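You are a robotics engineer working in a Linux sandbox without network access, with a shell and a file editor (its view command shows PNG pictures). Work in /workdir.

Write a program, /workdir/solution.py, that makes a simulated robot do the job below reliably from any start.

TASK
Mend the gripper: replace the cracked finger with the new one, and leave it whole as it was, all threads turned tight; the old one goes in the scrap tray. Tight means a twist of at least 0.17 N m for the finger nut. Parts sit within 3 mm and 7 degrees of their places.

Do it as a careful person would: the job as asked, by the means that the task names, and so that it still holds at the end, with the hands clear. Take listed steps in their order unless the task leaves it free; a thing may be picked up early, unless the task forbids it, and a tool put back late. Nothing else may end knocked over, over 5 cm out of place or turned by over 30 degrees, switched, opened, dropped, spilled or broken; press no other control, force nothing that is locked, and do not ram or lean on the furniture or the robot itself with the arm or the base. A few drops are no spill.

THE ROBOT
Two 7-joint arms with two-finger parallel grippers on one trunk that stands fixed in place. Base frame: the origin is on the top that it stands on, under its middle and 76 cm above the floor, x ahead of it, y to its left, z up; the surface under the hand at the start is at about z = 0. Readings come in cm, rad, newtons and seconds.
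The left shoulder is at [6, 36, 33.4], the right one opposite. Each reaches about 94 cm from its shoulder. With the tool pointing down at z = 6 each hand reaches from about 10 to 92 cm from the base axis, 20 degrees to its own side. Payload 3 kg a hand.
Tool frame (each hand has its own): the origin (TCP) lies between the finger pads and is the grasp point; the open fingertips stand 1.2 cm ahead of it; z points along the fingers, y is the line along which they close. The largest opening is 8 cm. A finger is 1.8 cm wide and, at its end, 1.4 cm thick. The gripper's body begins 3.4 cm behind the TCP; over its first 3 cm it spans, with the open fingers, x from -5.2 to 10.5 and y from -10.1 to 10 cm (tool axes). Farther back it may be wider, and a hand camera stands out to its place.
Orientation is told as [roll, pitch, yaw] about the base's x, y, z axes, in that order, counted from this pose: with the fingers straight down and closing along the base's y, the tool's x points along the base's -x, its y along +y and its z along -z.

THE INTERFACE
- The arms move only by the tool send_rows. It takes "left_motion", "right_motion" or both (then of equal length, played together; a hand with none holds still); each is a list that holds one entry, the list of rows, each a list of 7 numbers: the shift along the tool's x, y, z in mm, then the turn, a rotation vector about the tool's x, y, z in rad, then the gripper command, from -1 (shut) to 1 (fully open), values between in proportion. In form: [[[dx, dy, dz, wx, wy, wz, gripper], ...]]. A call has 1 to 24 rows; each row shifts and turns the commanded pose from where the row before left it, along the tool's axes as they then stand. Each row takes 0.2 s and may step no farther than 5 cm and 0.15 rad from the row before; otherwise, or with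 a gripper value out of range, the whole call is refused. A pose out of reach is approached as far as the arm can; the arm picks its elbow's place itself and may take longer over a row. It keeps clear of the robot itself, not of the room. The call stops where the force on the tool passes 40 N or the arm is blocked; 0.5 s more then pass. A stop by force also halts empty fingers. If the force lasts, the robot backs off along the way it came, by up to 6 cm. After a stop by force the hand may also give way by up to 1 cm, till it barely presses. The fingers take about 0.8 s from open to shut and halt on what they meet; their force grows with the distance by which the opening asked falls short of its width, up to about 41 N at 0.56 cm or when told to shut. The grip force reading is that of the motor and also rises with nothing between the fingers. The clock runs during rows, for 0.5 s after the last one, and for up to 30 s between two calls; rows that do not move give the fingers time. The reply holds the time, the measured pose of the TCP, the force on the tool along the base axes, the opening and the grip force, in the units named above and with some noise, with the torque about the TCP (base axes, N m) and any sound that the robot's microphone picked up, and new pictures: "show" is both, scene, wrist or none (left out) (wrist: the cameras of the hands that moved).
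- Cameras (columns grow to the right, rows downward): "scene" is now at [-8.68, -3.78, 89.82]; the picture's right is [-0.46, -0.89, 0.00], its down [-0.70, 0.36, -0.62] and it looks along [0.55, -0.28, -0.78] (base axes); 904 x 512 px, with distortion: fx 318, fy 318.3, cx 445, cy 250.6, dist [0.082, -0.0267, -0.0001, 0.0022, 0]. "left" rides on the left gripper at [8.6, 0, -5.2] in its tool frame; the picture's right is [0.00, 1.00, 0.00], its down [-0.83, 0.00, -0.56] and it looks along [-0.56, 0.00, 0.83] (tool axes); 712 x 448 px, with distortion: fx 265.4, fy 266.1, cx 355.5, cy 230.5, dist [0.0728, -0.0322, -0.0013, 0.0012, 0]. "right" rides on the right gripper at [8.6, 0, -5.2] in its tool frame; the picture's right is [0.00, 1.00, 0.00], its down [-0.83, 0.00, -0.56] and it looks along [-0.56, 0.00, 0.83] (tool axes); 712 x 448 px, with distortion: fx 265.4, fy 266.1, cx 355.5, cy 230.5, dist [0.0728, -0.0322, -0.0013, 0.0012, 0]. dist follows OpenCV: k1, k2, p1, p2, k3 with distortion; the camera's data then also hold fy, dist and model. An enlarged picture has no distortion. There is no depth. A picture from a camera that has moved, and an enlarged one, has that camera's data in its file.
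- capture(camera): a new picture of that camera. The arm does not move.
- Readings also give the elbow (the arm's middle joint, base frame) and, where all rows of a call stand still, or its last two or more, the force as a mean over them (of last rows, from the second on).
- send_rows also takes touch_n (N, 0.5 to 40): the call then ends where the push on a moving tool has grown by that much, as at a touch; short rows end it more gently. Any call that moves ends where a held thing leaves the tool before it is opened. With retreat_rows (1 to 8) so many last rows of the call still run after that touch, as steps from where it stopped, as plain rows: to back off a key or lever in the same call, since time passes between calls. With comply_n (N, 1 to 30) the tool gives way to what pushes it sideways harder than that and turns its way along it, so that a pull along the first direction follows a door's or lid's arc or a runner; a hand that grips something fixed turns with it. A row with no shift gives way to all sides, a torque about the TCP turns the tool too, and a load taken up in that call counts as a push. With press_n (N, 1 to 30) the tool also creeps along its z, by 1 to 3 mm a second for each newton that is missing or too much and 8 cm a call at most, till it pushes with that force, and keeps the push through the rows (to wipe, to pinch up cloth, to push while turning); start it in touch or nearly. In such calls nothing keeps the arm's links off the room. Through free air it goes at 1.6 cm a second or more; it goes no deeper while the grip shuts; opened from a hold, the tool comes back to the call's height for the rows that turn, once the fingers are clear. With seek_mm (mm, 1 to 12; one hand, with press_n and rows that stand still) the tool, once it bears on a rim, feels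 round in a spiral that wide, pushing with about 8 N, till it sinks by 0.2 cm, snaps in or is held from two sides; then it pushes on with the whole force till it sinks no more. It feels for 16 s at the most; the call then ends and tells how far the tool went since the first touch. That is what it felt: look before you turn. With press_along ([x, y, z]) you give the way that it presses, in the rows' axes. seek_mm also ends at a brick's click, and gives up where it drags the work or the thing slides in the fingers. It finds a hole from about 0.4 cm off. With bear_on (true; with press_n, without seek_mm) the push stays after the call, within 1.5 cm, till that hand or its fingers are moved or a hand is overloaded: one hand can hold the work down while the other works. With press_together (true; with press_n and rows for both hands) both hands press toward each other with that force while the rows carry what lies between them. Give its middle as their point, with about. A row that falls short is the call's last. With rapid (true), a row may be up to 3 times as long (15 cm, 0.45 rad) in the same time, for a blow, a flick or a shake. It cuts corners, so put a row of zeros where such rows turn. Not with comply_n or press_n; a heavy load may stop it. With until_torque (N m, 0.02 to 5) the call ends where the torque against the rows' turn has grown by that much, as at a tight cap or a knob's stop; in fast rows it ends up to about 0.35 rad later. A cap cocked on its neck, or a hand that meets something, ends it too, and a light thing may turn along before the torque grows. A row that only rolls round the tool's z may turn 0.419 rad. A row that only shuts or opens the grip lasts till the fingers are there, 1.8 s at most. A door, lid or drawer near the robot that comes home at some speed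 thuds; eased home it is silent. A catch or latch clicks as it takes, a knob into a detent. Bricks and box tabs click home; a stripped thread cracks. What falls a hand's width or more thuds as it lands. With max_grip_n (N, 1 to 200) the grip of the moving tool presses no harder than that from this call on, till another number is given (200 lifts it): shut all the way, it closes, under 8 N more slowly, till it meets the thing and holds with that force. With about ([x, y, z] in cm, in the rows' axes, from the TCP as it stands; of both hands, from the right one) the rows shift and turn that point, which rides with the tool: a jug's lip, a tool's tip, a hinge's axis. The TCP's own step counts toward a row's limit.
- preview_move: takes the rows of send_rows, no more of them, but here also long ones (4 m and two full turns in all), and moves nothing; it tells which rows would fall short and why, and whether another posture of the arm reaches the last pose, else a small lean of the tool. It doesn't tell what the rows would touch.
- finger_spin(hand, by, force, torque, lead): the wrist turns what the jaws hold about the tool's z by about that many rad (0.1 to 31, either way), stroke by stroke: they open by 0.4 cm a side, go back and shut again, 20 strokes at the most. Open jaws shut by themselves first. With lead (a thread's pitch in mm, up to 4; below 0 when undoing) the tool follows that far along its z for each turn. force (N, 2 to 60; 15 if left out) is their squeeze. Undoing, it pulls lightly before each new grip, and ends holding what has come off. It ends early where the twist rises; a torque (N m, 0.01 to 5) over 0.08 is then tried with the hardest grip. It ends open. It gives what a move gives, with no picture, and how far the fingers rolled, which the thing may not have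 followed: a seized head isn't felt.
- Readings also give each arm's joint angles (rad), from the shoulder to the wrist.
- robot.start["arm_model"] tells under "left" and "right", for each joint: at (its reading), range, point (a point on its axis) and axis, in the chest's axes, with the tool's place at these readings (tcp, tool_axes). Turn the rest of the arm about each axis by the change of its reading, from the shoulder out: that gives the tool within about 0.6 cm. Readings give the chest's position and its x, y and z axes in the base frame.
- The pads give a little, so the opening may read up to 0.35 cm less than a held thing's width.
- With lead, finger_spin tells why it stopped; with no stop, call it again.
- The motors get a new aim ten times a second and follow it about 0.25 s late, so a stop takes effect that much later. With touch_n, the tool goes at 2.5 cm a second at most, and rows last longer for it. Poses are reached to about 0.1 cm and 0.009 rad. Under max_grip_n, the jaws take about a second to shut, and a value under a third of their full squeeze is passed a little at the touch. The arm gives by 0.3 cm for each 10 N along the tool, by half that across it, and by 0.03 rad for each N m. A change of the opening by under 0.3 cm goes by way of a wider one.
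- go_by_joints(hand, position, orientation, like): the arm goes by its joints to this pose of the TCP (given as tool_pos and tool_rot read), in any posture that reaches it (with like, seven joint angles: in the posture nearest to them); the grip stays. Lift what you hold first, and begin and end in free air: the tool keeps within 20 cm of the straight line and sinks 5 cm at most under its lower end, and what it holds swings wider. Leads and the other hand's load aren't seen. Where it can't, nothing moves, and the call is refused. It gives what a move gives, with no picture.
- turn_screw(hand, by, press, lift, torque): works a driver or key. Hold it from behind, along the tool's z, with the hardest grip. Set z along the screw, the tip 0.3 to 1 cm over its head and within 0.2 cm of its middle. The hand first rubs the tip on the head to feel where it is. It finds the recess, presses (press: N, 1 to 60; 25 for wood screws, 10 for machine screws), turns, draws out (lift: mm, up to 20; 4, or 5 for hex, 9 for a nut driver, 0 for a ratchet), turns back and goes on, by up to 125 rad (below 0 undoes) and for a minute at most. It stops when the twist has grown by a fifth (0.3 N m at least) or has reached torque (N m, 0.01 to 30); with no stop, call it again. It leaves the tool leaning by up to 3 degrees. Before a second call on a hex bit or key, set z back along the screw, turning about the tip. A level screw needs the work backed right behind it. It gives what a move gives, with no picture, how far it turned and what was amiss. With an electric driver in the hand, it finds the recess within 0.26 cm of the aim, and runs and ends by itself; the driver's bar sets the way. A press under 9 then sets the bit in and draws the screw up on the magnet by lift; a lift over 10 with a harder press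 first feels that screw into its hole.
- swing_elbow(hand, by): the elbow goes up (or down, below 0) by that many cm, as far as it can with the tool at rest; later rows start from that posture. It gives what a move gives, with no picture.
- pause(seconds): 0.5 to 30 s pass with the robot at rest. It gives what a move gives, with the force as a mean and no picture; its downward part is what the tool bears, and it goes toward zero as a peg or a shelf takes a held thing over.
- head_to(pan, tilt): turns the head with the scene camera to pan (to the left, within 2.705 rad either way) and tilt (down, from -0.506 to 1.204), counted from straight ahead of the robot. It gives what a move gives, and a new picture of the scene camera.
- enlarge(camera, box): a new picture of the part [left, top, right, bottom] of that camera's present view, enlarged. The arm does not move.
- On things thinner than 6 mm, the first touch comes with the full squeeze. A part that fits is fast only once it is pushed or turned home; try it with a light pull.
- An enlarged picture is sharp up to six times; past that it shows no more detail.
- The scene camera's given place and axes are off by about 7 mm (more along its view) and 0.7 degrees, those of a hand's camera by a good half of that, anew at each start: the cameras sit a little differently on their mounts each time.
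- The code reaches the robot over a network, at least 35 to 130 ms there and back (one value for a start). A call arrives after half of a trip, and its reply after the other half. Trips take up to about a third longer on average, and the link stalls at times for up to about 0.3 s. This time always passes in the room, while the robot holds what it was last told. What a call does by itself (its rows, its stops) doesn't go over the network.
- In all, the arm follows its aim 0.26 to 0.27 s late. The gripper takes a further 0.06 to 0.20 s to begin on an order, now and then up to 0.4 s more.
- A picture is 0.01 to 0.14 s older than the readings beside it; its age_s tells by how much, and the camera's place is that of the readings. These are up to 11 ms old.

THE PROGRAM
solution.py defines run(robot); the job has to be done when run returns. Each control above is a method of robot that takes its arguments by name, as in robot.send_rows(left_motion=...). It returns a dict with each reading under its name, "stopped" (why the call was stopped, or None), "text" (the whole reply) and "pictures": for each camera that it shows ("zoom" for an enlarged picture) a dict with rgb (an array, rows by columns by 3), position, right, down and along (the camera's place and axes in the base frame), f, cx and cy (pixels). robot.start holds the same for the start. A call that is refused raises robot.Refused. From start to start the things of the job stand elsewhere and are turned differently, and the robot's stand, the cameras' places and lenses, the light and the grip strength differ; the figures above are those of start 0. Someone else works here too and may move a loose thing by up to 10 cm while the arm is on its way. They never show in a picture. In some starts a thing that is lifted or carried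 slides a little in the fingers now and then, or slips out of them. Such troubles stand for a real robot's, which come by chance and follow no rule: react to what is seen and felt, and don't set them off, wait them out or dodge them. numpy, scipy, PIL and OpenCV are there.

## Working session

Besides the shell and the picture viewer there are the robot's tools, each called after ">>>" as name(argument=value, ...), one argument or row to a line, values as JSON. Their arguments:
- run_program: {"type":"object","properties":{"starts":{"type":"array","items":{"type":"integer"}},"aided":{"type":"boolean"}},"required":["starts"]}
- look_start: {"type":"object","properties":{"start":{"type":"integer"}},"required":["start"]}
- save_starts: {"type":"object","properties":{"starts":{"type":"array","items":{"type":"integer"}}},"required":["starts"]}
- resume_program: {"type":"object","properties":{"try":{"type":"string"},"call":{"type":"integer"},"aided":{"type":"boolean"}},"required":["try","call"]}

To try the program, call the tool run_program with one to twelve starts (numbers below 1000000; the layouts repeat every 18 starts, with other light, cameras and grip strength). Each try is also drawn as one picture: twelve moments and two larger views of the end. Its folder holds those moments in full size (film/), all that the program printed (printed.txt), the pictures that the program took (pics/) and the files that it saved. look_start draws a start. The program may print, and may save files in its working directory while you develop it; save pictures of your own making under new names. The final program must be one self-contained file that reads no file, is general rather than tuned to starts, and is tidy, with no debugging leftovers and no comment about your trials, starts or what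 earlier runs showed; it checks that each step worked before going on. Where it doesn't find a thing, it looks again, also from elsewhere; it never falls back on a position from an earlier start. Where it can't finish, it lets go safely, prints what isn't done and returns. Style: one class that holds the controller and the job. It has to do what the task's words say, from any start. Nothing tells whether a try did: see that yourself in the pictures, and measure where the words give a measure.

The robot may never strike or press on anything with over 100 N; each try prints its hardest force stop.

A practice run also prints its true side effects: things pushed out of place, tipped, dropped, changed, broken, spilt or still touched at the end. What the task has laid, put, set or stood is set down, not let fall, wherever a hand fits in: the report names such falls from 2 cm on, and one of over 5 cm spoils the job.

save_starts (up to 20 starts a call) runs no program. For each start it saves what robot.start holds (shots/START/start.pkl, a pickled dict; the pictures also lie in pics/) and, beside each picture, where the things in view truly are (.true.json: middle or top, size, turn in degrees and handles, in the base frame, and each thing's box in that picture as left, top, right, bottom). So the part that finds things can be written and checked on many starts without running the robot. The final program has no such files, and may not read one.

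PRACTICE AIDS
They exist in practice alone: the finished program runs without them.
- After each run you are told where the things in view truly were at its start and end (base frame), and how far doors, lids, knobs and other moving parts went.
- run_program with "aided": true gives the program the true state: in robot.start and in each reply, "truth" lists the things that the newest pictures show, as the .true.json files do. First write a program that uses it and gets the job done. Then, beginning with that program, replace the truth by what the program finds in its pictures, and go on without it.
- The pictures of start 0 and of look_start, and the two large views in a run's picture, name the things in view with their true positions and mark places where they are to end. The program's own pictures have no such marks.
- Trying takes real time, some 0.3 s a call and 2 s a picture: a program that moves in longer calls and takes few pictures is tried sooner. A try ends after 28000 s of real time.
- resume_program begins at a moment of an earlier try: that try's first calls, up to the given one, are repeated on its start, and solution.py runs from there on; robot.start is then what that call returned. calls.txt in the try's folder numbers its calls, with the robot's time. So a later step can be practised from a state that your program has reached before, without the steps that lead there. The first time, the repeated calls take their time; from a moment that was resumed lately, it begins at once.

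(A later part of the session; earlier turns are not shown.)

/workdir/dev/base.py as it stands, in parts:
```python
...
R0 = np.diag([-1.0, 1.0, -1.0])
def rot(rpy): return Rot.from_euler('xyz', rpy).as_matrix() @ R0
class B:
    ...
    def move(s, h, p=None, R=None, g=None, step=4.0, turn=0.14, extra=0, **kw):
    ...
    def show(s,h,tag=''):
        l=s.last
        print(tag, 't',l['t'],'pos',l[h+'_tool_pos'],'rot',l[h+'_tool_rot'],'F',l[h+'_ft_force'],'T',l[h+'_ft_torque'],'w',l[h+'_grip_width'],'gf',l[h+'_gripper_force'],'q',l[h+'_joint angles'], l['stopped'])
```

>>> run_program(
  starts=[0],
  aided=true,
)

```text
start 0: the program ran to its end; ended at 25 s after 26 calls; force stops 0; side effects: none; picture: runs/002_start0/film.png
truly, at the start (base frame, cm): new finger middle [65.5, -36.0, 4.1], turned -168.0 degrees; clamp bar middle [57.5, -21.1, 11.1], turned 45.0 degrees; new finger middle [49.1, -29.3, 12.9], turned -135.0 degrees; clamp bar middle [47.9, -30.6, 11.1], turned 45.0 degrees; finger nut middle [59.1, -22.6, 13.3], turned 45.0 degrees; finger nut middle [55.9, -19.4, 13.3], turned 45.0 degrees; finger nut middle [49.5, -32.2, 13.3], turned 45.0 degrees; finger nut middle [46.2, -29.0, 13.3], turned 45.0 degrees; cracked finger middle [56.2, -22.3, 12.9], turned 45.0 degrees; scrap tray top [39.6, -41.7, 1.3], turned 45.0 degrees; scrap tray middle [39.6, -41.7, 2.4], turned 45.0 degrees; gripper middle [52.7, -25.8, 6.9], turned 45.0 degrees; gripper leaflet middle [27.4, -4.4, 13.3], turned 30.0 degrees; gripper service board middle [54.8, -27.9, 0.5], turned 45.0 degrees; toy eggplant middle [68.9, 15.5, 1.6], turned 54.0 degrees; small screwdriver middle [54.2, 23.9, 0.7], turned 92.0 degrees
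truly, at the end (base frame, cm): new finger middle [65.5, -36.0, 4.1], turned -168.0 degrees; clamp bar middle [57.5, -21.1, 11.1], turned 45.0 degrees; new finger middle [49.1, -29.3, 12.9], turned -135.0 degrees; clamp bar middle [47.9, -30.6, 11.1], turned 45.0 degrees; finger nut middle [59.1, -22.6, 13.3], turned 45.0 degrees; finger nut middle [55.9, -19.4, 13.3], turned 45.0 degrees; finger nut middle [49.5, -32.2, 13.3], turned 45.0 degrees; finger nut middle [46.2, -29.0, 13.3], turned 45.0 degrees; cracked finger middle [56.2, -22.3, 12.9], turned 45.0 degrees; scrap tray top [39.6, -41.7, 1.3], turned 45.0 degrees; gripper middle [52.7, -25.8, 6.9], turned 45.0 degrees; gripper leaflet middle [27.4, -4.4, 13.3], turned 30.0 degrees; scrap tray middle [39.6, -41.7, 2.4], turned 45.0 degrees; gripper service board middle [54.8, -27.9, 0.5], turned 45.0 degrees; small play cup middle [36.1, 39.9, 3.0], turned 45.0 degrees; top plastic drawer middle [55.3, 69.7, 21.6], slid to 0.0 (shut 0.0, open 21.0)
truly, parts that move: top plastic drawer slides from 0 (shut) to 210 (open) mm: 0 at the start, 0 to 0 on the way, 0 at the end
 t 6.4 pos [52.61, -17.1, 28.3] rot [0.001, 0.0, -0.786] F [-0.3, 0.4, -0.5] T [0.0, 0.02, 0.01] w 8.01 gf 0.1 q [-0.14, -0.087, 0.518, 2.292, 0.052, 0.925, 1.131] None
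taken
3.23 times; it has an f, cx and cy of its own
 t 10.0 pos [52.69, -25.77, 28.32] rot [0.002, 0.0, 0.787] F [0.4, 0.6, -0.8] T [-0.02, 0.03, -0.03] w 8.01 gf 0.1 q [-0.094, -0.154, 0.305, 2.372, 0.059, 0.918, -0.614] None
taken
3.23 times; it has an f, cx and cy of its own
 t 12.2 pos [59.84, -18.55, 33.03] rot [0.0, 0.59, 0.783] F [0.1, 0.2, -0.4] T [0.02, -0.03, 0.01] w 8.01 gf 0.0 q [0.091, 0.45, 0.389, 1.456, -0.337, 1.838, -0.284] None
taken
3.23 times; it has an f, cx and cy of its own
 t 15.7 pos [55.52, -28.65, 32.99] rot [-0.002, 0.592, -0.784] F [-0.3, -0.4, 1.0] T [0.03, -0.01, 0.01] w 8.01 gf 0.0 q [-0.152, 0.115, 0.145, 1.923, 0.386, 1.552, 0.684] None
taken
3.23 times; it has an f, cx and cy of its own
 t 17.7 pos [62.44, -33.04, 23.78] rot [0.0, 0.202, -0.784] F [-0.2, 0.4, -0.2] T [-0.04, 0.03, 0.01] w 8.01 gf 0.1 q [-0.101, 0.232, 0.12, 1.997, 0.134, 1.059, 0.728] None
taken
3.23 times; it has an f, cx and cy of its own
 t 24.4 pos [39.49, -25.27, 35.58] rot [0.0, -0.347, 2.096] F [0.0, 0.6, 0.4] T [-0.01, -0.02, 0.03] w 8.01 gf 0.1 q [0.342, -0.571, -0.175, 2.555, 0.248, 1.271, -1.983] None
taken
```

```bash
cd /workdir; ls runs/002_start0 runs/002_start0/pics; cat runs/002_start0/calls.txt; cat runs/002_start0/printed.txt | tail -5
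```

```text
runs/002_start0:
calls.txt
film
film.png
pics
printed.txt
solution.py

runs/002_start0/pics:
000_left.json
000_left.png
000_right.json
000_right.png
000_scene.json
000_scene.png
005_right.json
005_right.png
006_zoom.json
006_zoom.png
008_right.json
008_right.png
009_zoom.json
009_zoom.png
012_right.json
012_right.png
013_zoom.json
013_zoom.png
015_right.json
015_right.png
016_zoom.json
016_zoom.png
019_right.json
019_right.png
020_zoom.json
020_zoom.png
025_right.json
025_right.png
026_zoom.json
026_zoom.png
027_zoom.json
027_zoom.png
028_zoom.json
028_zoom.png
029_zoom.json
029_zoom.png
030_zoom.json
030_zoom.png
1 3.0 s send_rows
2 4.2 s send_rows
3 6.4 s send_rows
4 6.5 s capture
5 6.6 s enlarge
6 10.0 s send_rows
7 10.1 s capture
8 10.2 s enlarge
9 12.2 s send_rows
10 12.2 s capture
11 12.3 s enlarge
12 15.7 s send_rows
13 15.8 s capture
14 15.9 s enlarge
15 17.7 s send_rows
16 17.8 s capture
17 17.9 s enlarge
18 19.7 s send_rows
19 22.1 s send_rows
20 24.4 s send_rows
21 24.5 s capture
22 24.6 s enlarge
23 24.7 s enlarge
24 24.8 s enlarge
25 24.9 s enlarge
26 24.9 s enlarge
 t 17.7 pos [62.44, -33.04, 23.78] rot [0.0, 0.202, -0.784] F [-0.2, 0.4, -0.2] T [-0.04, 0.03, 0.01] w 8.01 gf 0.1 q [-0.101, 0.232, 0.12, 1.997, 0.134, 1.059, 0.728] None
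taken
3.23 times; it has an f, cx and cy of its own
 t 24.4 pos [39.49, -25.27, 35.58] rot [0.0, -0.347, 2.096] F [0.0, 0.6, 0.4] T [-0.01, -0.02, 0.03] w 8.01 gf 0.1 q [0.342, -0.571, -0.175, 2.555, 0.248, 1.271, -1.983] None
taken
```

View /workdir/runs/002_start0/pics/026_zoom.png

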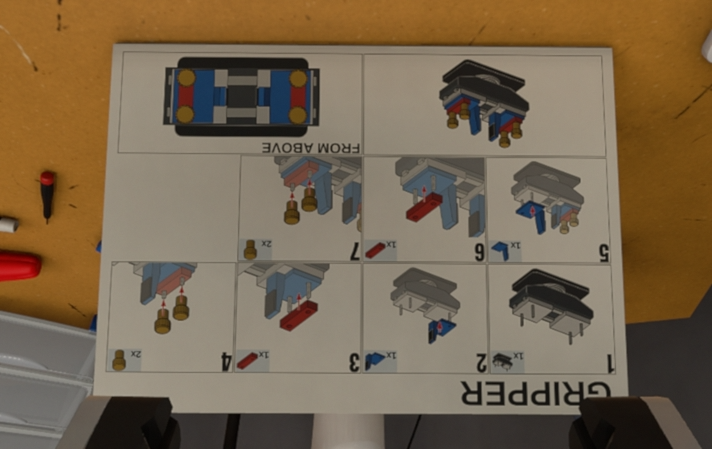

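View /workdir/runs/002_start0/pics/006_zoom.png

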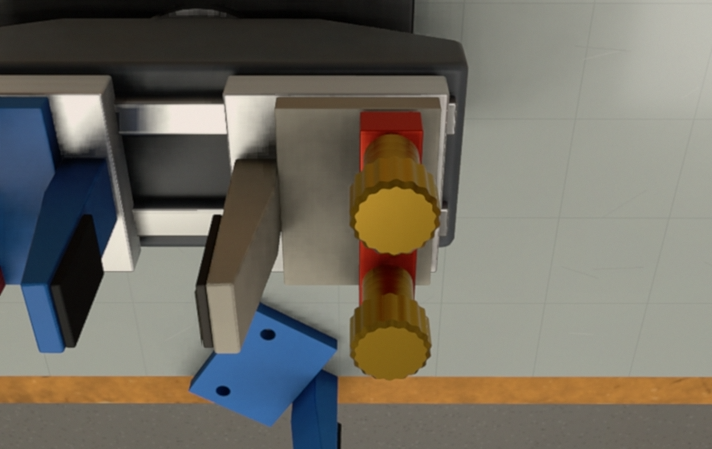

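View /workdir/runs/002_start0/pics/013_zoom.png

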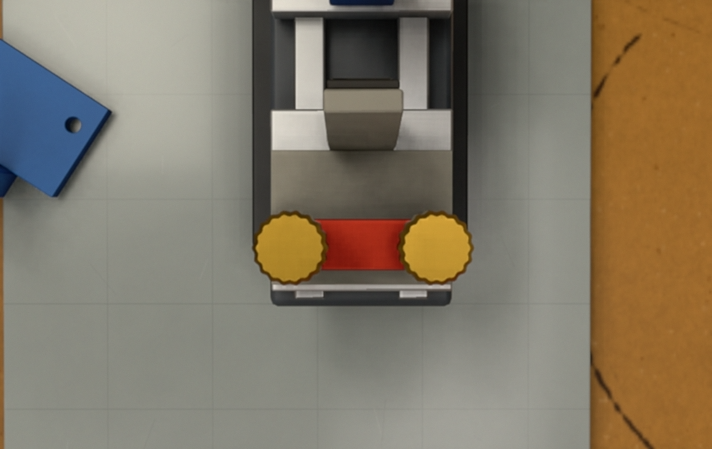

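View /workdir/runs/002_start0/pics/020_zoom.png

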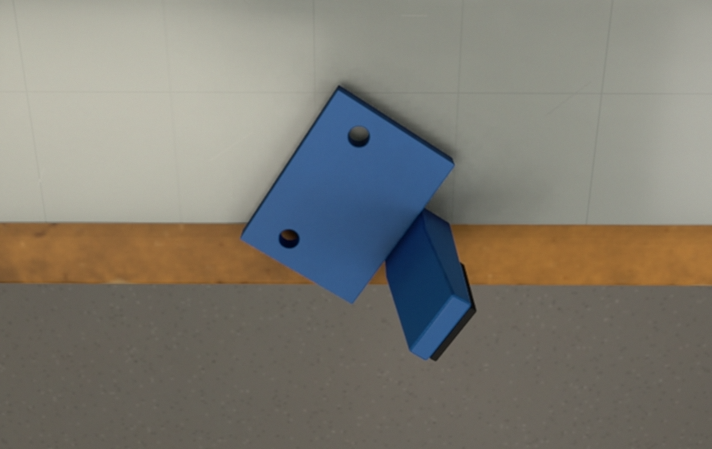

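```bash
cd /workdir; python3 -c "
import cv2,numpy as np
p='runs/002_start0/pics/'
a=[cv2.imread(p+n) for n in ['009_zoom.png','016_zoom.png','015_right.png','005_right.png']]
a=[cv2.resize(x,(712,448)) for x in a]
cv2.imwrite('pics/a.png',np.vstack([np.hstack(a[:2]),np.hstack(a[2:])]))
a=[cv2.imread(p+n)[::-1,::-1] for n in ['030_zoom.png','029_zoom.png','028_zoom.png','027_zoom.png']]
print([x.shape for x in a])
a=[cv2.resize(x,(712,514)) for x in a]
cv2.imwrite('pics/b.png',np.vstack([np.hstack(a[:2]),np.hstack(a[2:])]))
"; cat runs/002_start0/pics/006_zoom.json
```

```text
[(449, 712, 3), (449, 712, 3), (449, 712, 3), (449, 712, 3)]
{"position": [46.46, -10.92, 33.43], "right": [0.7066, 0.7076, -0.0005], "down": [0.5847, -0.5834, 0.5636], "along": [0.3985, -0.3986, -0.826], "f": 857.0, "cx": 354.7, "cy": 225.8, "age_s": 0.033}
```

View /workdir/pics/a.png

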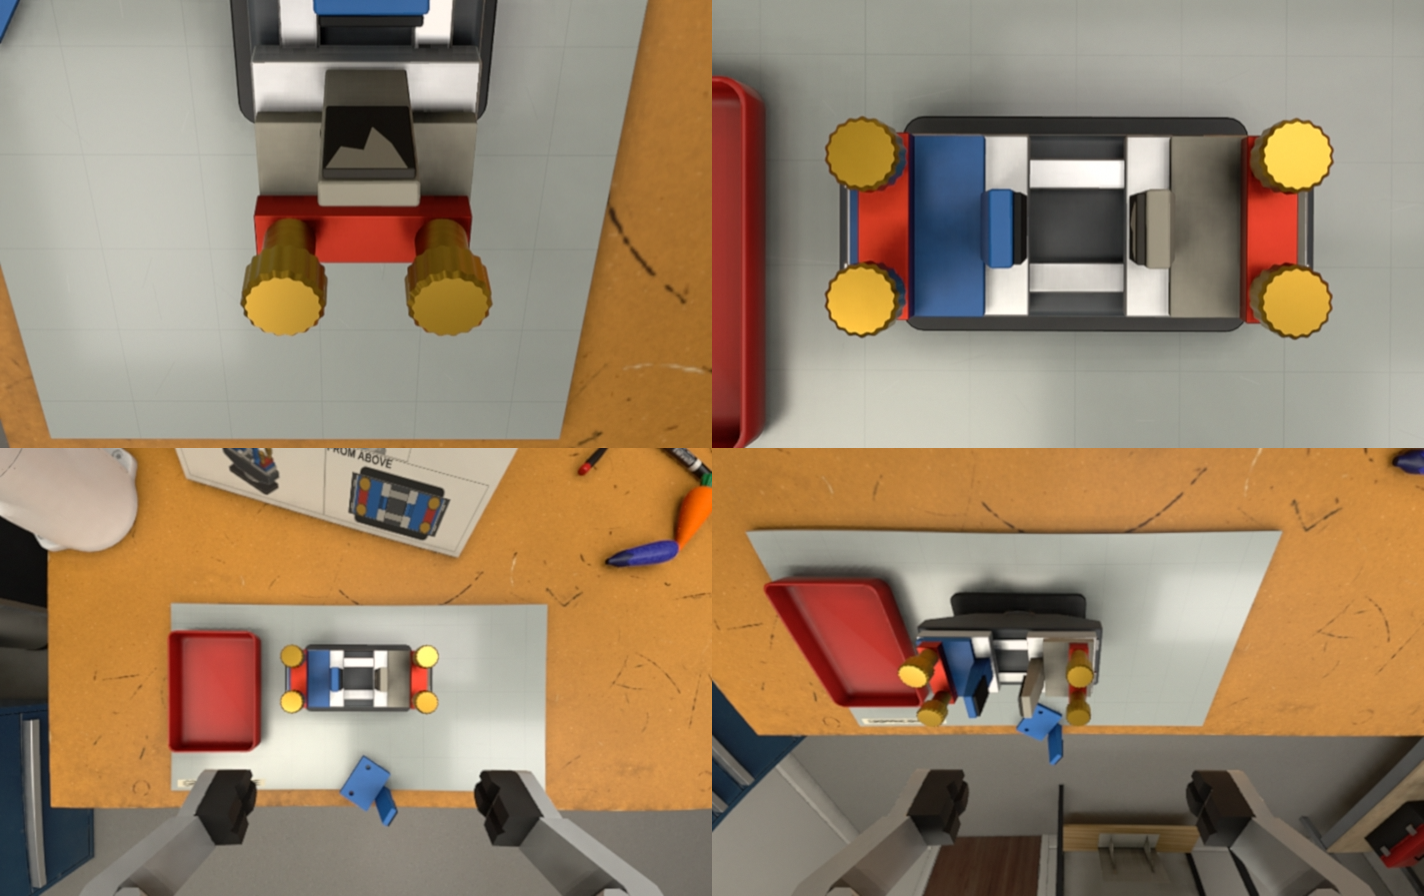

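View /workdir/pics/b.png

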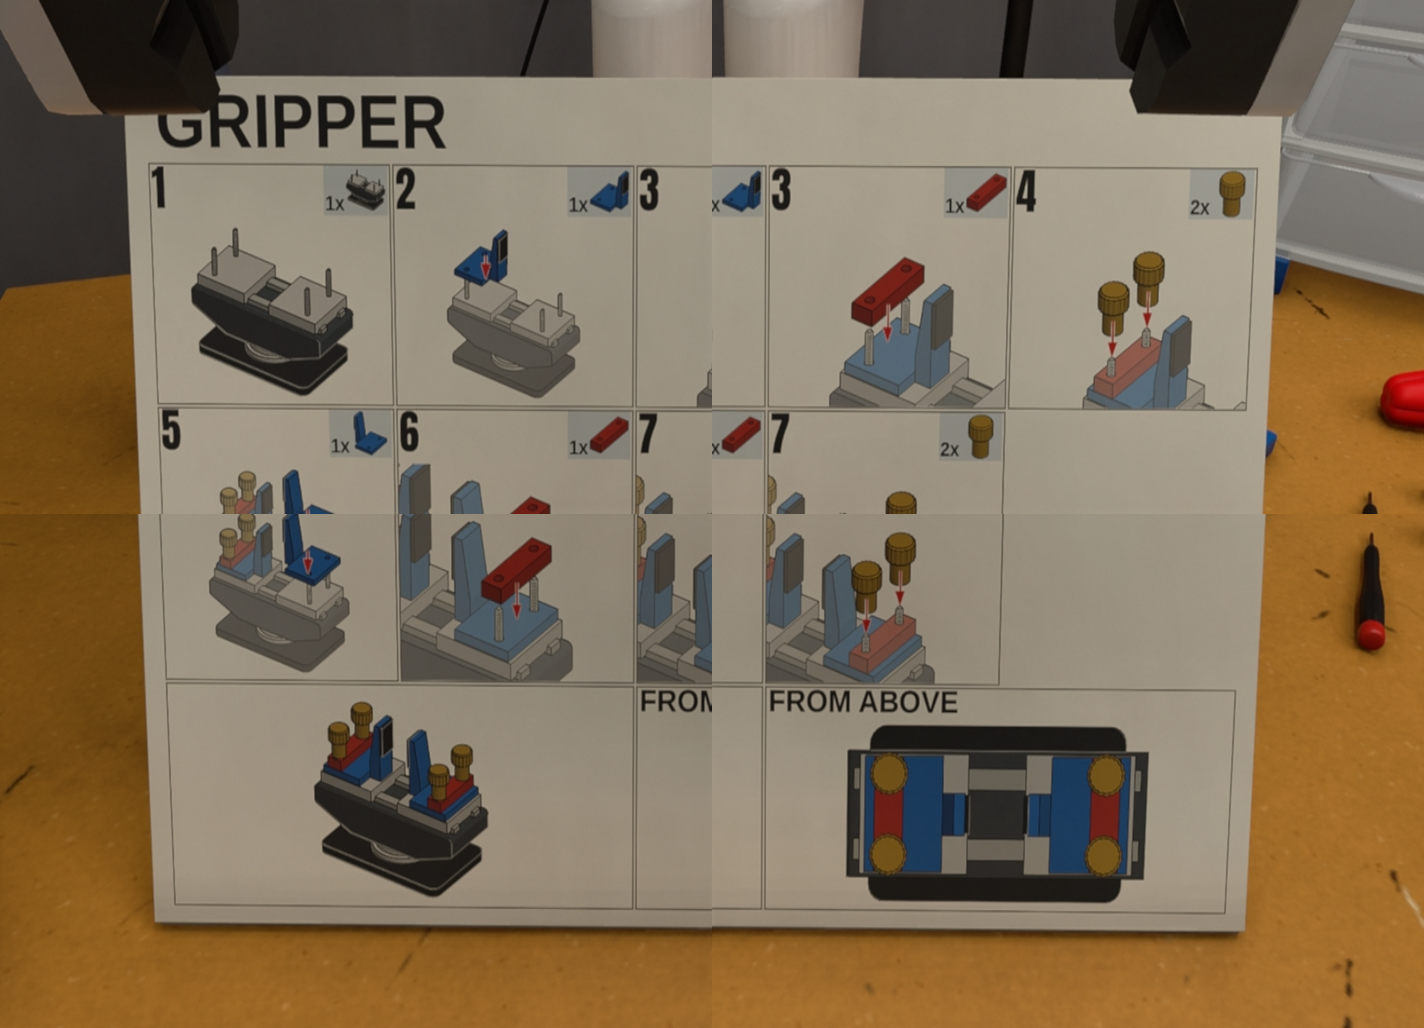

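View /workdir/runs/002_start0/film.png

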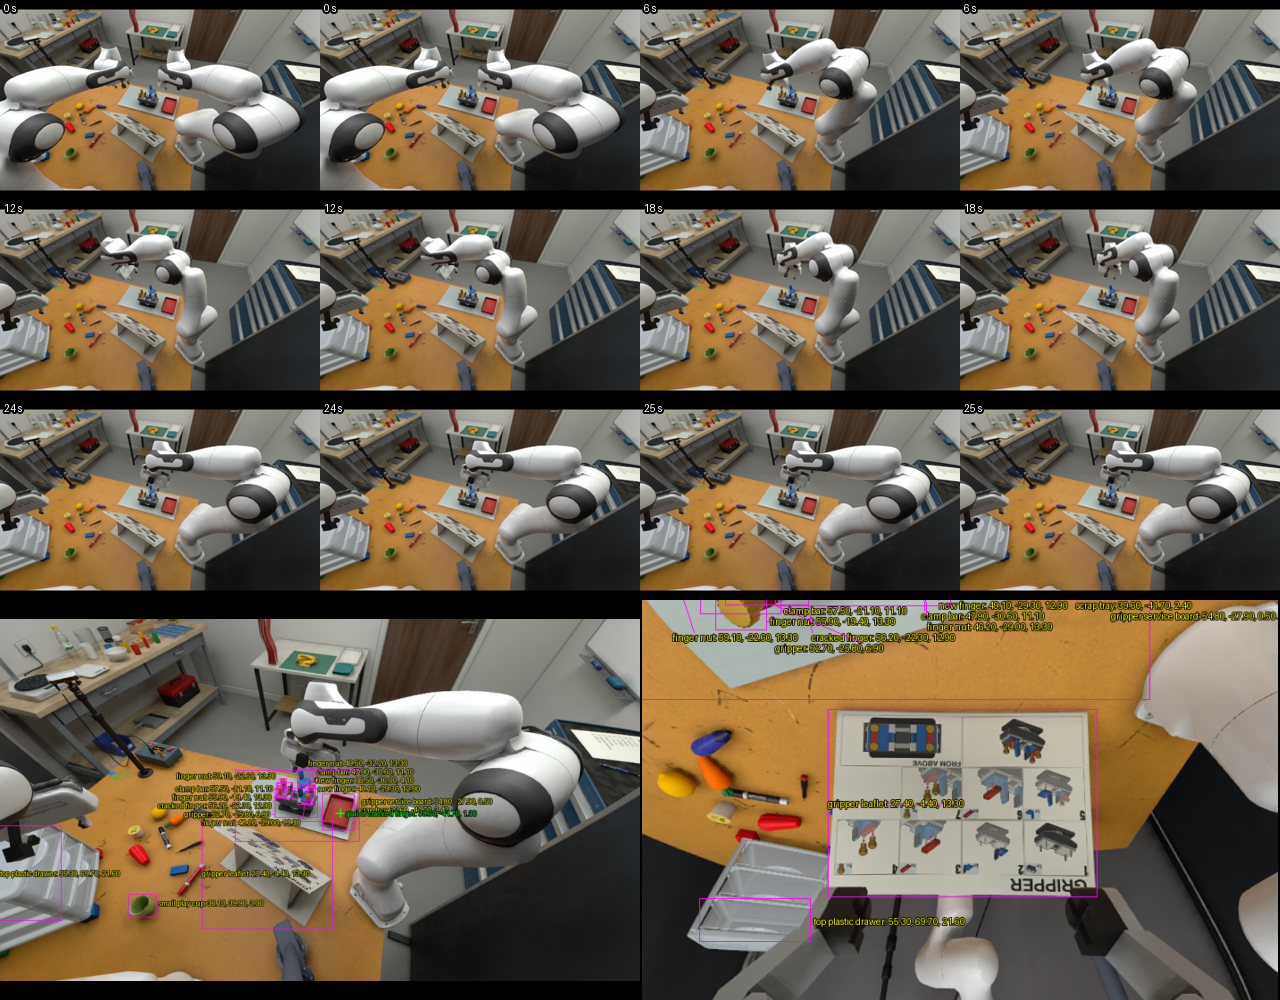

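```bash
cd /workdir; cat >> dev/base.py <<'EOF'
def lookpose(target,yaw,pitch,dist):
    R=Rot.from_euler('z',yaw).as_matrix()@Rot.from_euler('y',pitch).as_matrix()@R0
    al=R@np.array([-0.562,0,0.827])
    cam=np.array(target)-al*dist
    return cam-R@np.array([8.6,0,-5.2]),R
def yawR(deg): return rot([0,0,np.radians(deg)])
EOF
cat > dev/e2.py <<'EOF'
def run(robot):
    b=B(robot)
    b.move('left',[55,15,36])
    p,R=lookpose([57.5,-21,22],np.radians(-85),-0.85,38)
    b.move('left',p,R,extra=2); b.show('left')
    b.move('right',[57.5,-21,30],yawR(-85))
    b.move('right',[57.5,-21,22],extra=2); b.show('right')
    robot.enlarge(camera='left',box=[226,90,486,270])
    b.move('right',g=-0.35,extra=5); b.show('right')
    robot.enlarge(camera='left',box=[226,90,486,270])
    robot.enlarge(camera='left',box=[296,180,416,260])
    robot.capture(camera='right')
    b.move('right',R=yawR(5),extra=2); b.show('right')
    robot.enlarge(camera='left',box=[226,90,486,270])
    robot.enlarge(camera='left',box=[296,180,416,260])
    n=np.array([59.1,-22.6,14.9])
    b.move('right',n+[0,0,4],yawR(-45),g=-0.1,extra=2)
    b.move('right',n+[0,0,-0.2],extra=2,step=1); b.show('right')
    robot.enlarge(camera='left',box=[296,220,416,320])
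    robot.capture(camera='right')
    r=robot.finger_spin(hand='right',by=-6.0,lead=-1.0)
    print(r['text'])
    robot.enlarge(camera='left',box=[296,220,416,320])
    robot.capture(camera='right')
EOF
cat dev/base.py dev/e2.py > solution.py
```

```text
(no output)
```

>>> run_program(
  starts=[0],
  aided=true,
)

```text
start 0: the program ran to its end; ended at 45 s after 19 calls; force stops 0; side effects: none; picture: runs/003_start0/film.png
truly, at the start (base frame, cm): new finger middle [65.5, -36.0, 4.1], turned -168.0 degrees; clamp bar middle [57.5, -21.1, 11.1], turned 45.0 degrees; new finger middle [49.1, -29.3, 12.9], turned -135.0 degrees; clamp bar middle [47.9, -30.6, 11.1], turned 45.0 degrees; finger nut middle [59.1, -22.6, 13.3], turned 45.0 degrees; finger nut middle [55.9, -19.4, 13.3], turned 45.0 degrees; finger nut middle [49.5, -32.2, 13.3], turned 45.0 degrees; finger nut middle [46.2, -29.0, 13.3], turned 45.0 degrees; cracked finger middle [56.2, -22.3, 12.9], turned 45.0 degrees; scrap tray top [39.6, -41.7, 1.3], turned 45.0 degrees; scrap tray middle [39.6, -41.7, 2.4], turned 45.0 degrees; gripper middle [52.7, -25.8, 6.9], turned 45.0 degrees; gripper leaflet middle [27.4, -4.4, 13.3], turned 30.0 degrees; gripper service board middle [54.8, -27.9, 0.5], turned 45.0 degrees; toy eggplant middle [68.9, 15.5, 1.6], turned 54.0 degrees; small screwdriver middle [54.2, 23.9, 0.7], turned 92.0 degrees
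truly, at the end (base frame, cm): new finger middle [65.5, -36.0, 4.1], turned -168.0 degrees; clamp bar middle [57.5, -21.1, 11.1], turned 45.0 degrees; new finger middle [49.1, -29.3, 12.9], turned -135.0 degrees; clamp bar middle [47.9, -30.6, 11.1], turned 45.0 degrees; finger nut middle [59.1, -22.6, 13.4], turned 29.0 degrees; finger nut middle [55.9, -19.4, 13.3], turned 45.0 degrees; finger nut middle [49.5, -32.2, 13.3], turned 45.0 degrees; finger nut middle [46.2, -29.0, 13.3], turned 45.0 degrees; cracked finger middle [56.2, -22.3, 12.9], turned 45.0 degrees; scrap tray top [39.6, -41.7, 1.3], turned 45.0 degrees; gripper middle [52.7, -25.8, 6.9], turned 45.0 degrees; gripper service board middle [54.8, -27.9, 0.5], turned 45.0 degrees; scrap tray middle [39.6, -41.7, 2.4], turned 45.0 degrees; small screwdriver middle [54.2, 23.9, 0.7], turned 92.0 degrees; toy eggplant middle [68.9, 15.5, 1.6], turned 54.0 degrees; gripper leaflet middle [27.4, -4.4, 13.3], turned 30.0 degrees
 t 5.2 pos [54.99, 7.02, 29.8] rot [0.003, -0.853, -1.482] F [-0.6, 0.5, 1.2] T [0.01, 0.02, -0.05] w 8.01 gf 0.0 q [0.642, 0.007, -0.251, 2.281, 1.196, 0.801, -1.953] None
 t 9.4 pos [57.4, -20.98, 22.05] rot [0.002, 0.0, -1.485] F [1.4, 0.7, 1.0] T [-0.02, -0.02, -0.01] w 8.01 gf 0.1 q [-0.295, 0.131, 0.585, 2.243, -0.101, 0.791, 1.841] None
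 t 11.9 pos [57.4, -20.98, 22.05] rot [0.002, 0.0, -1.485] F [-0.7, -0.9, 0.7] T [0.0, 0.01, 0.0] w 2.6 gf 0.0 q [-0.295, 0.131, 0.585, 2.243, -0.101, 0.791, 1.841] None
 t 15.5 pos [57.45, -21.03, 22.04] rot [0.003, 0.002, 0.084] F [-0.2, 0.7, -0.2] T [-0.02, 0.04, 0.02] w 2.6 gf 0.1 q [-0.45, 0.152, 0.74, 2.238, -0.136, 0.799, 0.295] None
 t 20.1 pos [59.0, -22.58, 14.76] rot [0.002, 0.002, -0.784] F [0.4, -0.2, -0.1] T [0.03, 0.01, -0.04] w 3.58 gf 0.1 q [-0.326, 0.328, 0.569, 2.227, -0.286, 0.654, 1.23] None
t: 45.2
left_tool_pos: [54.99, 7.04, 29.81]
left_tool_rot: [0.004, -0.853, -1.482]
left_ft_force: [0.1, -0.1, -0.6]
left_mean force: [-0.29, 0.06, 0.11]
left_ft_torque: [-0.01, 0.0, -0.03]
left_grip_width: 8.01
left_gripper_force: 0.1
left_joint angles: [0.641, 0.007, -0.25, 2.281, 1.194, 0.801, -1.953]
left_elbow: [13.91, 32.67, 64.85]
right_tool_pos: [59.1, -22.62, 14.89]
right_tool_rot: [0.005, 0.005, 2.086]
right_ft_force: [-0.2, 0.6, -1.2]
right_mean force: [0.03, 0.15, -0.15]
right_ft_torque: [0.02, -0.03, -0.01]
right_grip_width: 3.66
right_gripper_force: 0.0
right_joint angles: [-0.654, 0.449, 0.904, 2.201, -0.545, 0.733, -1.463]
right_elbow: [24.32, -42.09, 59.95]
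chest position: [0.01, -0.01, 33.41]
chest axes: [[1.0, 0.0, 0.0], [0.0, 1.0, 0.0], [0.0, 0.0, 1.0]]
head pan, tilt: [-0.476, 0.901]
fingers rolled: -6.004
strokes: 3
```

```bash
cd /workdir; cat > dev/mont.py <<'EOF'
import sys,cv2,numpy as np,glob,os
d=sys.argv[1]; pat=sys.argv[2] if len(sys.argv)>2 else '*'
cols=int(sys.argv[3]) if len(sys.argv)>3 else 2
W=int(sys.argv[4]) if len(sys.argv)>4 else 712
fs=[]
for p in pat.split(','):
    fs+=sorted(glob.glob(os.path.join(d,p+'.png')))
H=W*448//712
ims=[]
for f in fs:
    im=cv2.imread(f); s=min(W/im.shape[1],H/im.shape[0])
    im=cv2.resize(im,None,fx=s,fy=s,interpolation=cv2.INTER_AREA)
    c=np.zeros((H,W,3),np.uint8); c[:min(H,im.shape[0]),:min(W,im.shape[1])]=im[:H,:W]
    cv2.putText(c,os.path.basename(f)[:-4],(5,18),0,0.55,(0,255,0),2); ims.append(c)
while len(ims)%cols: ims.append(np.zeros((H,W,3),np.uint8))
cv2.imwrite('/workdir/pics/m.png',np.vstack([np.hstack(ims[i:i+cols]) for i in range(0,len(ims),cols)]))
print(len(fs),'pictures')
EOF
ls runs/003_start0/pics | grep png; python3 dev/mont.py runs/003_start0/pics '0[01][0-9]_zoom,02*zoom,0[12]*right' 3 600
```

```text
000_left.png
000_right.png
000_scene.png
006_zoom.png
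009_zoom.png
010_zoom.png
011_right.png
013_zoom.png
014_zoom.png
018_zoom.png
019_right.png
022_zoom.png
023_right.png
10 pictures
```

View /workdir/pics/m.png

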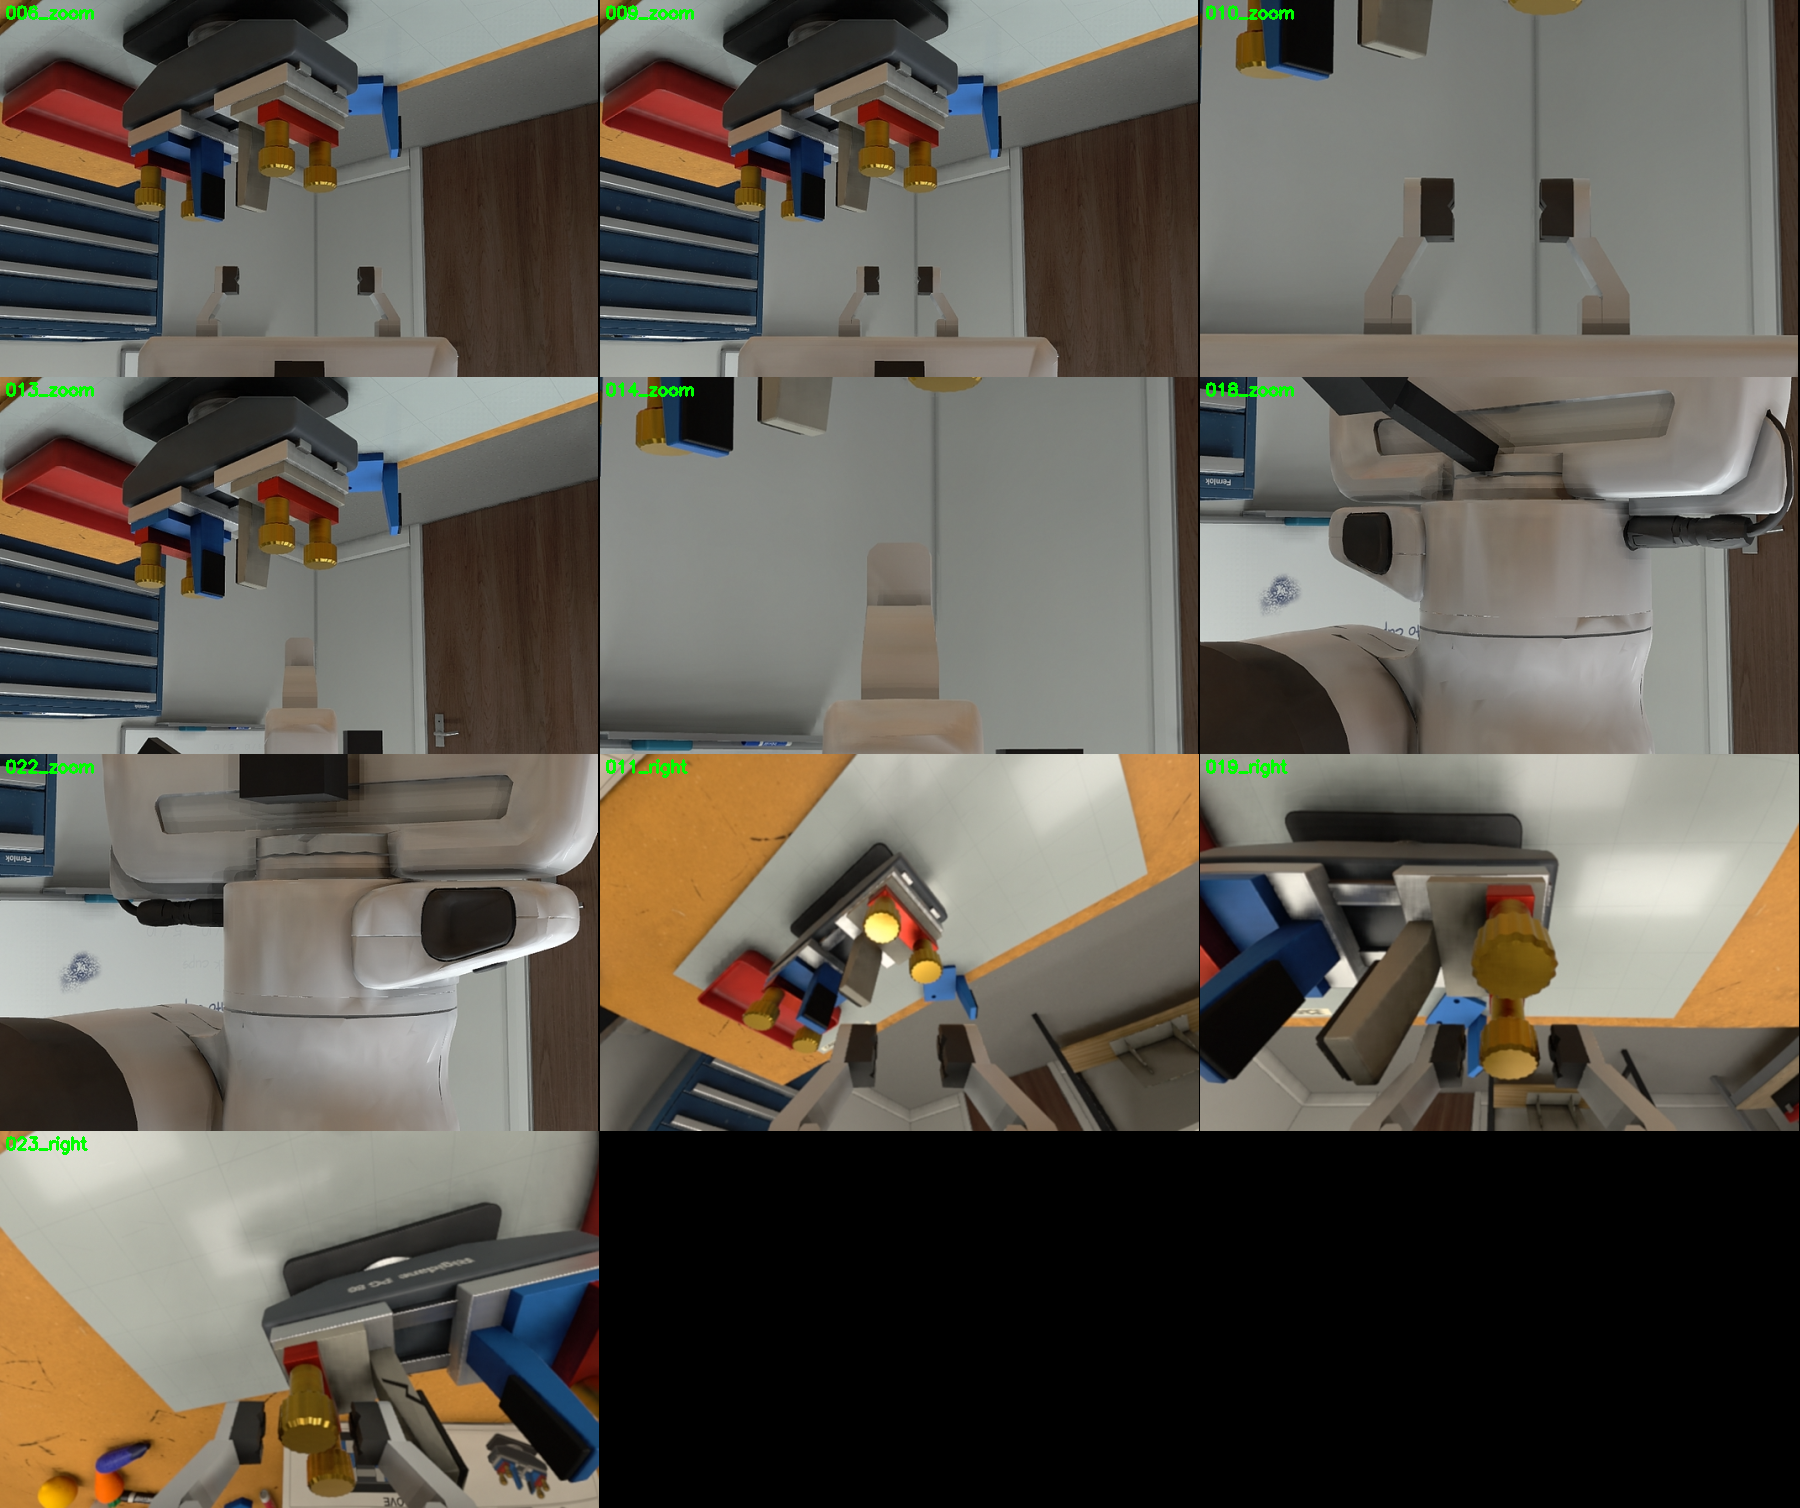

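```bash
cd /workdir; cat > dev/e3.py <<'EOF'
def brief(r):
    return ' | '.join(l for l in r['text'].split('\n') if not l.startswith(('left','chest','head','right_joint','right_elbow')))
def run(robot):
    b=B(robot)
    for i in range(12):
        r=robot.finger_spin(hand='right',by=-6.28,lead=-1.0); b.last=r
        print(brief(r))
        robot.enlarge(camera='left',box=[296,100,416,180])
        t=robot.capture(camera='right')
        print([(x['centre'],x['yaw'],x['tilt']) for x in t['truth'] if x['name']=='finger nut' and x['centre'][0]>58])
        if r['right_grip_width']<2.8: break
    print({k:v for k,v in r.items() if k not in('text','truth')})
EOF
cat dev/base.py dev/e3.py > solution.py
```

```text
(no output)
```

>>> resume_program(
  try="003_start0",
  call=19,
  aided=true,
)

```text
start 0: the program ran to its end; ended at 541 s after 36 calls; force stops 0; side effects: none; picture: runs/004_start0/film.png
truly, at the start (base frame, cm): new finger middle [65.5, -36.0, 4.1], turned -168.0 degrees; clamp bar middle [57.5, -21.1, 11.1], turned 45.0 degrees; new finger middle [49.1, -29.3, 12.9], turned -135.0 degrees; clamp bar middle [47.9, -30.6, 11.1], turned 45.0 degrees; finger nut middle [59.1, -22.6, 13.3], turned 45.0 degrees; finger nut middle [55.9, -19.4, 13.3], turned 45.0 degrees; finger nut middle [49.5, -32.2, 13.3], turned 45.0 degrees; finger nut middle [46.2, -29.0, 13.3], turned 45.0 degrees; cracked finger middle [56.2, -22.3, 12.9], turned 45.0 degrees; scrap tray top [39.6, -41.7, 1.3], turned 45.0 degrees; scrap tray middle [39.6, -41.7, 2.4], turned 45.0 degrees; gripper middle [52.7, -25.8, 6.9], turned 45.0 degrees; gripper leaflet middle [27.4, -4.4, 13.3], turned 30.0 degrees; gripper service board middle [54.8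, -27.9, 0.5], turned 45.0 degrees; toy eggplant middle [68.9, 15.5, 1.6], turned 54.0 degrees; small screwdriver middle [54.2, 23.9, 0.7], turned 92.0 degrees
truly, at the end (base frame, cm): new finger middle [65.5, -36.0, 4.1], turned -168.0 degrees; clamp bar middle [57.5, -20.8, 11.1], turned 46.0 degrees; new finger middle [49.2, -29.3, 12.9], turned -134.0 degrees; clamp bar middle [48.0, -30.6, 11.1], turned 46.0 degrees; finger nut middle [59.1, -22.4, 14.0], turned 170.0 degrees; finger nut middle [55.7, -19.2, 13.3], turned 47.0 degrees; finger nut middle [49.7, -32.2, 13.3], turned 46.0 degrees; finger nut middle [46.3, -29.0, 13.3], turned 46.0 degrees; cracked finger middle [56.2, -22.1, 12.9], turned 46.0 degrees; scrap tray top [39.6, -41.7, 1.3], turned 45.0 degrees; gripper middle [52.7, -25.7, 6.9], turned 46.0 degrees; gripper service board middle [54.8, -27.9, 0.5], turned 45.0 degrees; scrap tray middle [39.6, -41.7, 2.4], turned 45.0 degrees; small screwdriver middle [54.2, 23.9, 0.7], turned 92.0 degrees; toy eggplant middle [68.9, 15.5, 1.6], turned 54.0 degrees; marker middle [39.9, 24.5, 0.9], turned 128.0 degrees
_force: [0.2, 0.2, -0.6] | right_mean force: [0.1, -0.12, -0.05] | right_ft_torque: [0.03, 0.04, 0.04] | right_grip_width: 3.59 | right_gripper_force: 0.1 | fingers rolled: -6.283 | strokes: 5
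[([59.1, -22.6, 14.0], 25.0, 0)]
t: 400.8 | right_tool_pos: [59.02, -22.39, 15.93] | right_tool_rot: [-0.005, 0.038, 2.06] | right_ft_force: [0.5, 0.5, -0.3] | right_mean force: [-0.04, 0.09, 0.12] | right_ft_torque: [0.01, -0.01, -0.01] | right_grip_width: 3.58 | right_gripper_force: 0.0 | fingers rolled: -6.283 | strokes: 5
[([59.1, -22.5, 14.0], 25.0, 0)]
t: 446.5 | right_tool_pos: [59.13, -22.59, 16.12] | right_tool_rot: [-0.011, 0.042, 2.042] | right_ft_force: [-0.6, 0.2, 0.0] | right_mean force: [0.03, -0.08, -0.05] | right_ft_torque: [0.02, 0.01, 0.03] | right_grip_width: 3.71 | right_gripper_force: 0.1 | fingers rolled: -6.283 | strokes: 5
[([59.1, -22.5, 14.0], 25.0, 0)]
t: 492.7 | right_tool_pos: [59.14, -22.65, 16.31] | right_tool_rot: [-0.022, 0.039, 2.018] | right_ft_force: [-0.6, 0.2, 0.0] | right_mean force: [-0.11, -0.13, 0.11] | right_ft_torque: [0.03, 0.0, -0.02] | right_grip_width: 3.66 | right_gripper_force: 0.1 | fingers rolled: -6.283 | strokes: 5
[([59.1, -22.5, 14.0], 25.0, 0)]
t: 540.6 | right_tool_pos: [59.01, -22.32, 16.42] | right_tool_rot: [-0.028, 0.037, 2.016] | right_ft_force: [0.5, -0.9, 0.1] | right_mean force: [0.37, 0.46, -0.29] | right_ft_torque: [0.02, -0.02, -0.01] | right_grip_width: 3.65 | right_gripper_force: 0.1 | fingers rolled: -6.283 | strokes: 6
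[([59.1, -22.4, 14.0], 170.0, 0)]
{'stopped': None, 't': 540.6, 'left_tool_pos': [55.0, 7.06, 29.81], 'left_tool_rot': [0.004, -0.853, -1.482], 'left_ft_force': [0.4, -0.9, -0.2], 'left_mean force': [0.16, -0.08, -0.03], 'left_ft_torque': [-0.03, -0.02, -0.01], 'left_grip_width': 8.01, 'left_gripper_force': 0.0, 'left_joint angles': [0.632, 0.007, -0.241, 2.281, 1.194, 0.801, -1.953], 'left_elbow': [13.93, 32.51, 64.89], 'right_tool_pos': [59.01, -22.32, 16.42], 'right_tool_rot': [-0.028, 0.037, 2.016], 'right_ft_force': [0.5, -0.9, 0.1], 'right_mean force': [0.37, 0.46, -0.29], 'right_ft_torque': [0.02, -0.02, -0.01], 'right_grip_width': 3.65, 'right_gripper_force': 0.1, 'right_joint angles': [-0.239, 0.265, 0.492, 2.248, -0.262, 0.641, -1.571], 'right_elbow': [21.88, -35.69, 62.17], 'chest position': [0.01, -0.01, 33.41], 'chest axes': [[1.0, 0.0, 0.0], [0.0, 1.0, 0.0], [0.0, 0.0, 1.0]], 'head pan, tilt': [-0.476, 0.901], 'fingers rolled': -6.283, 'strokes': 6, 'pictures': {}}
```

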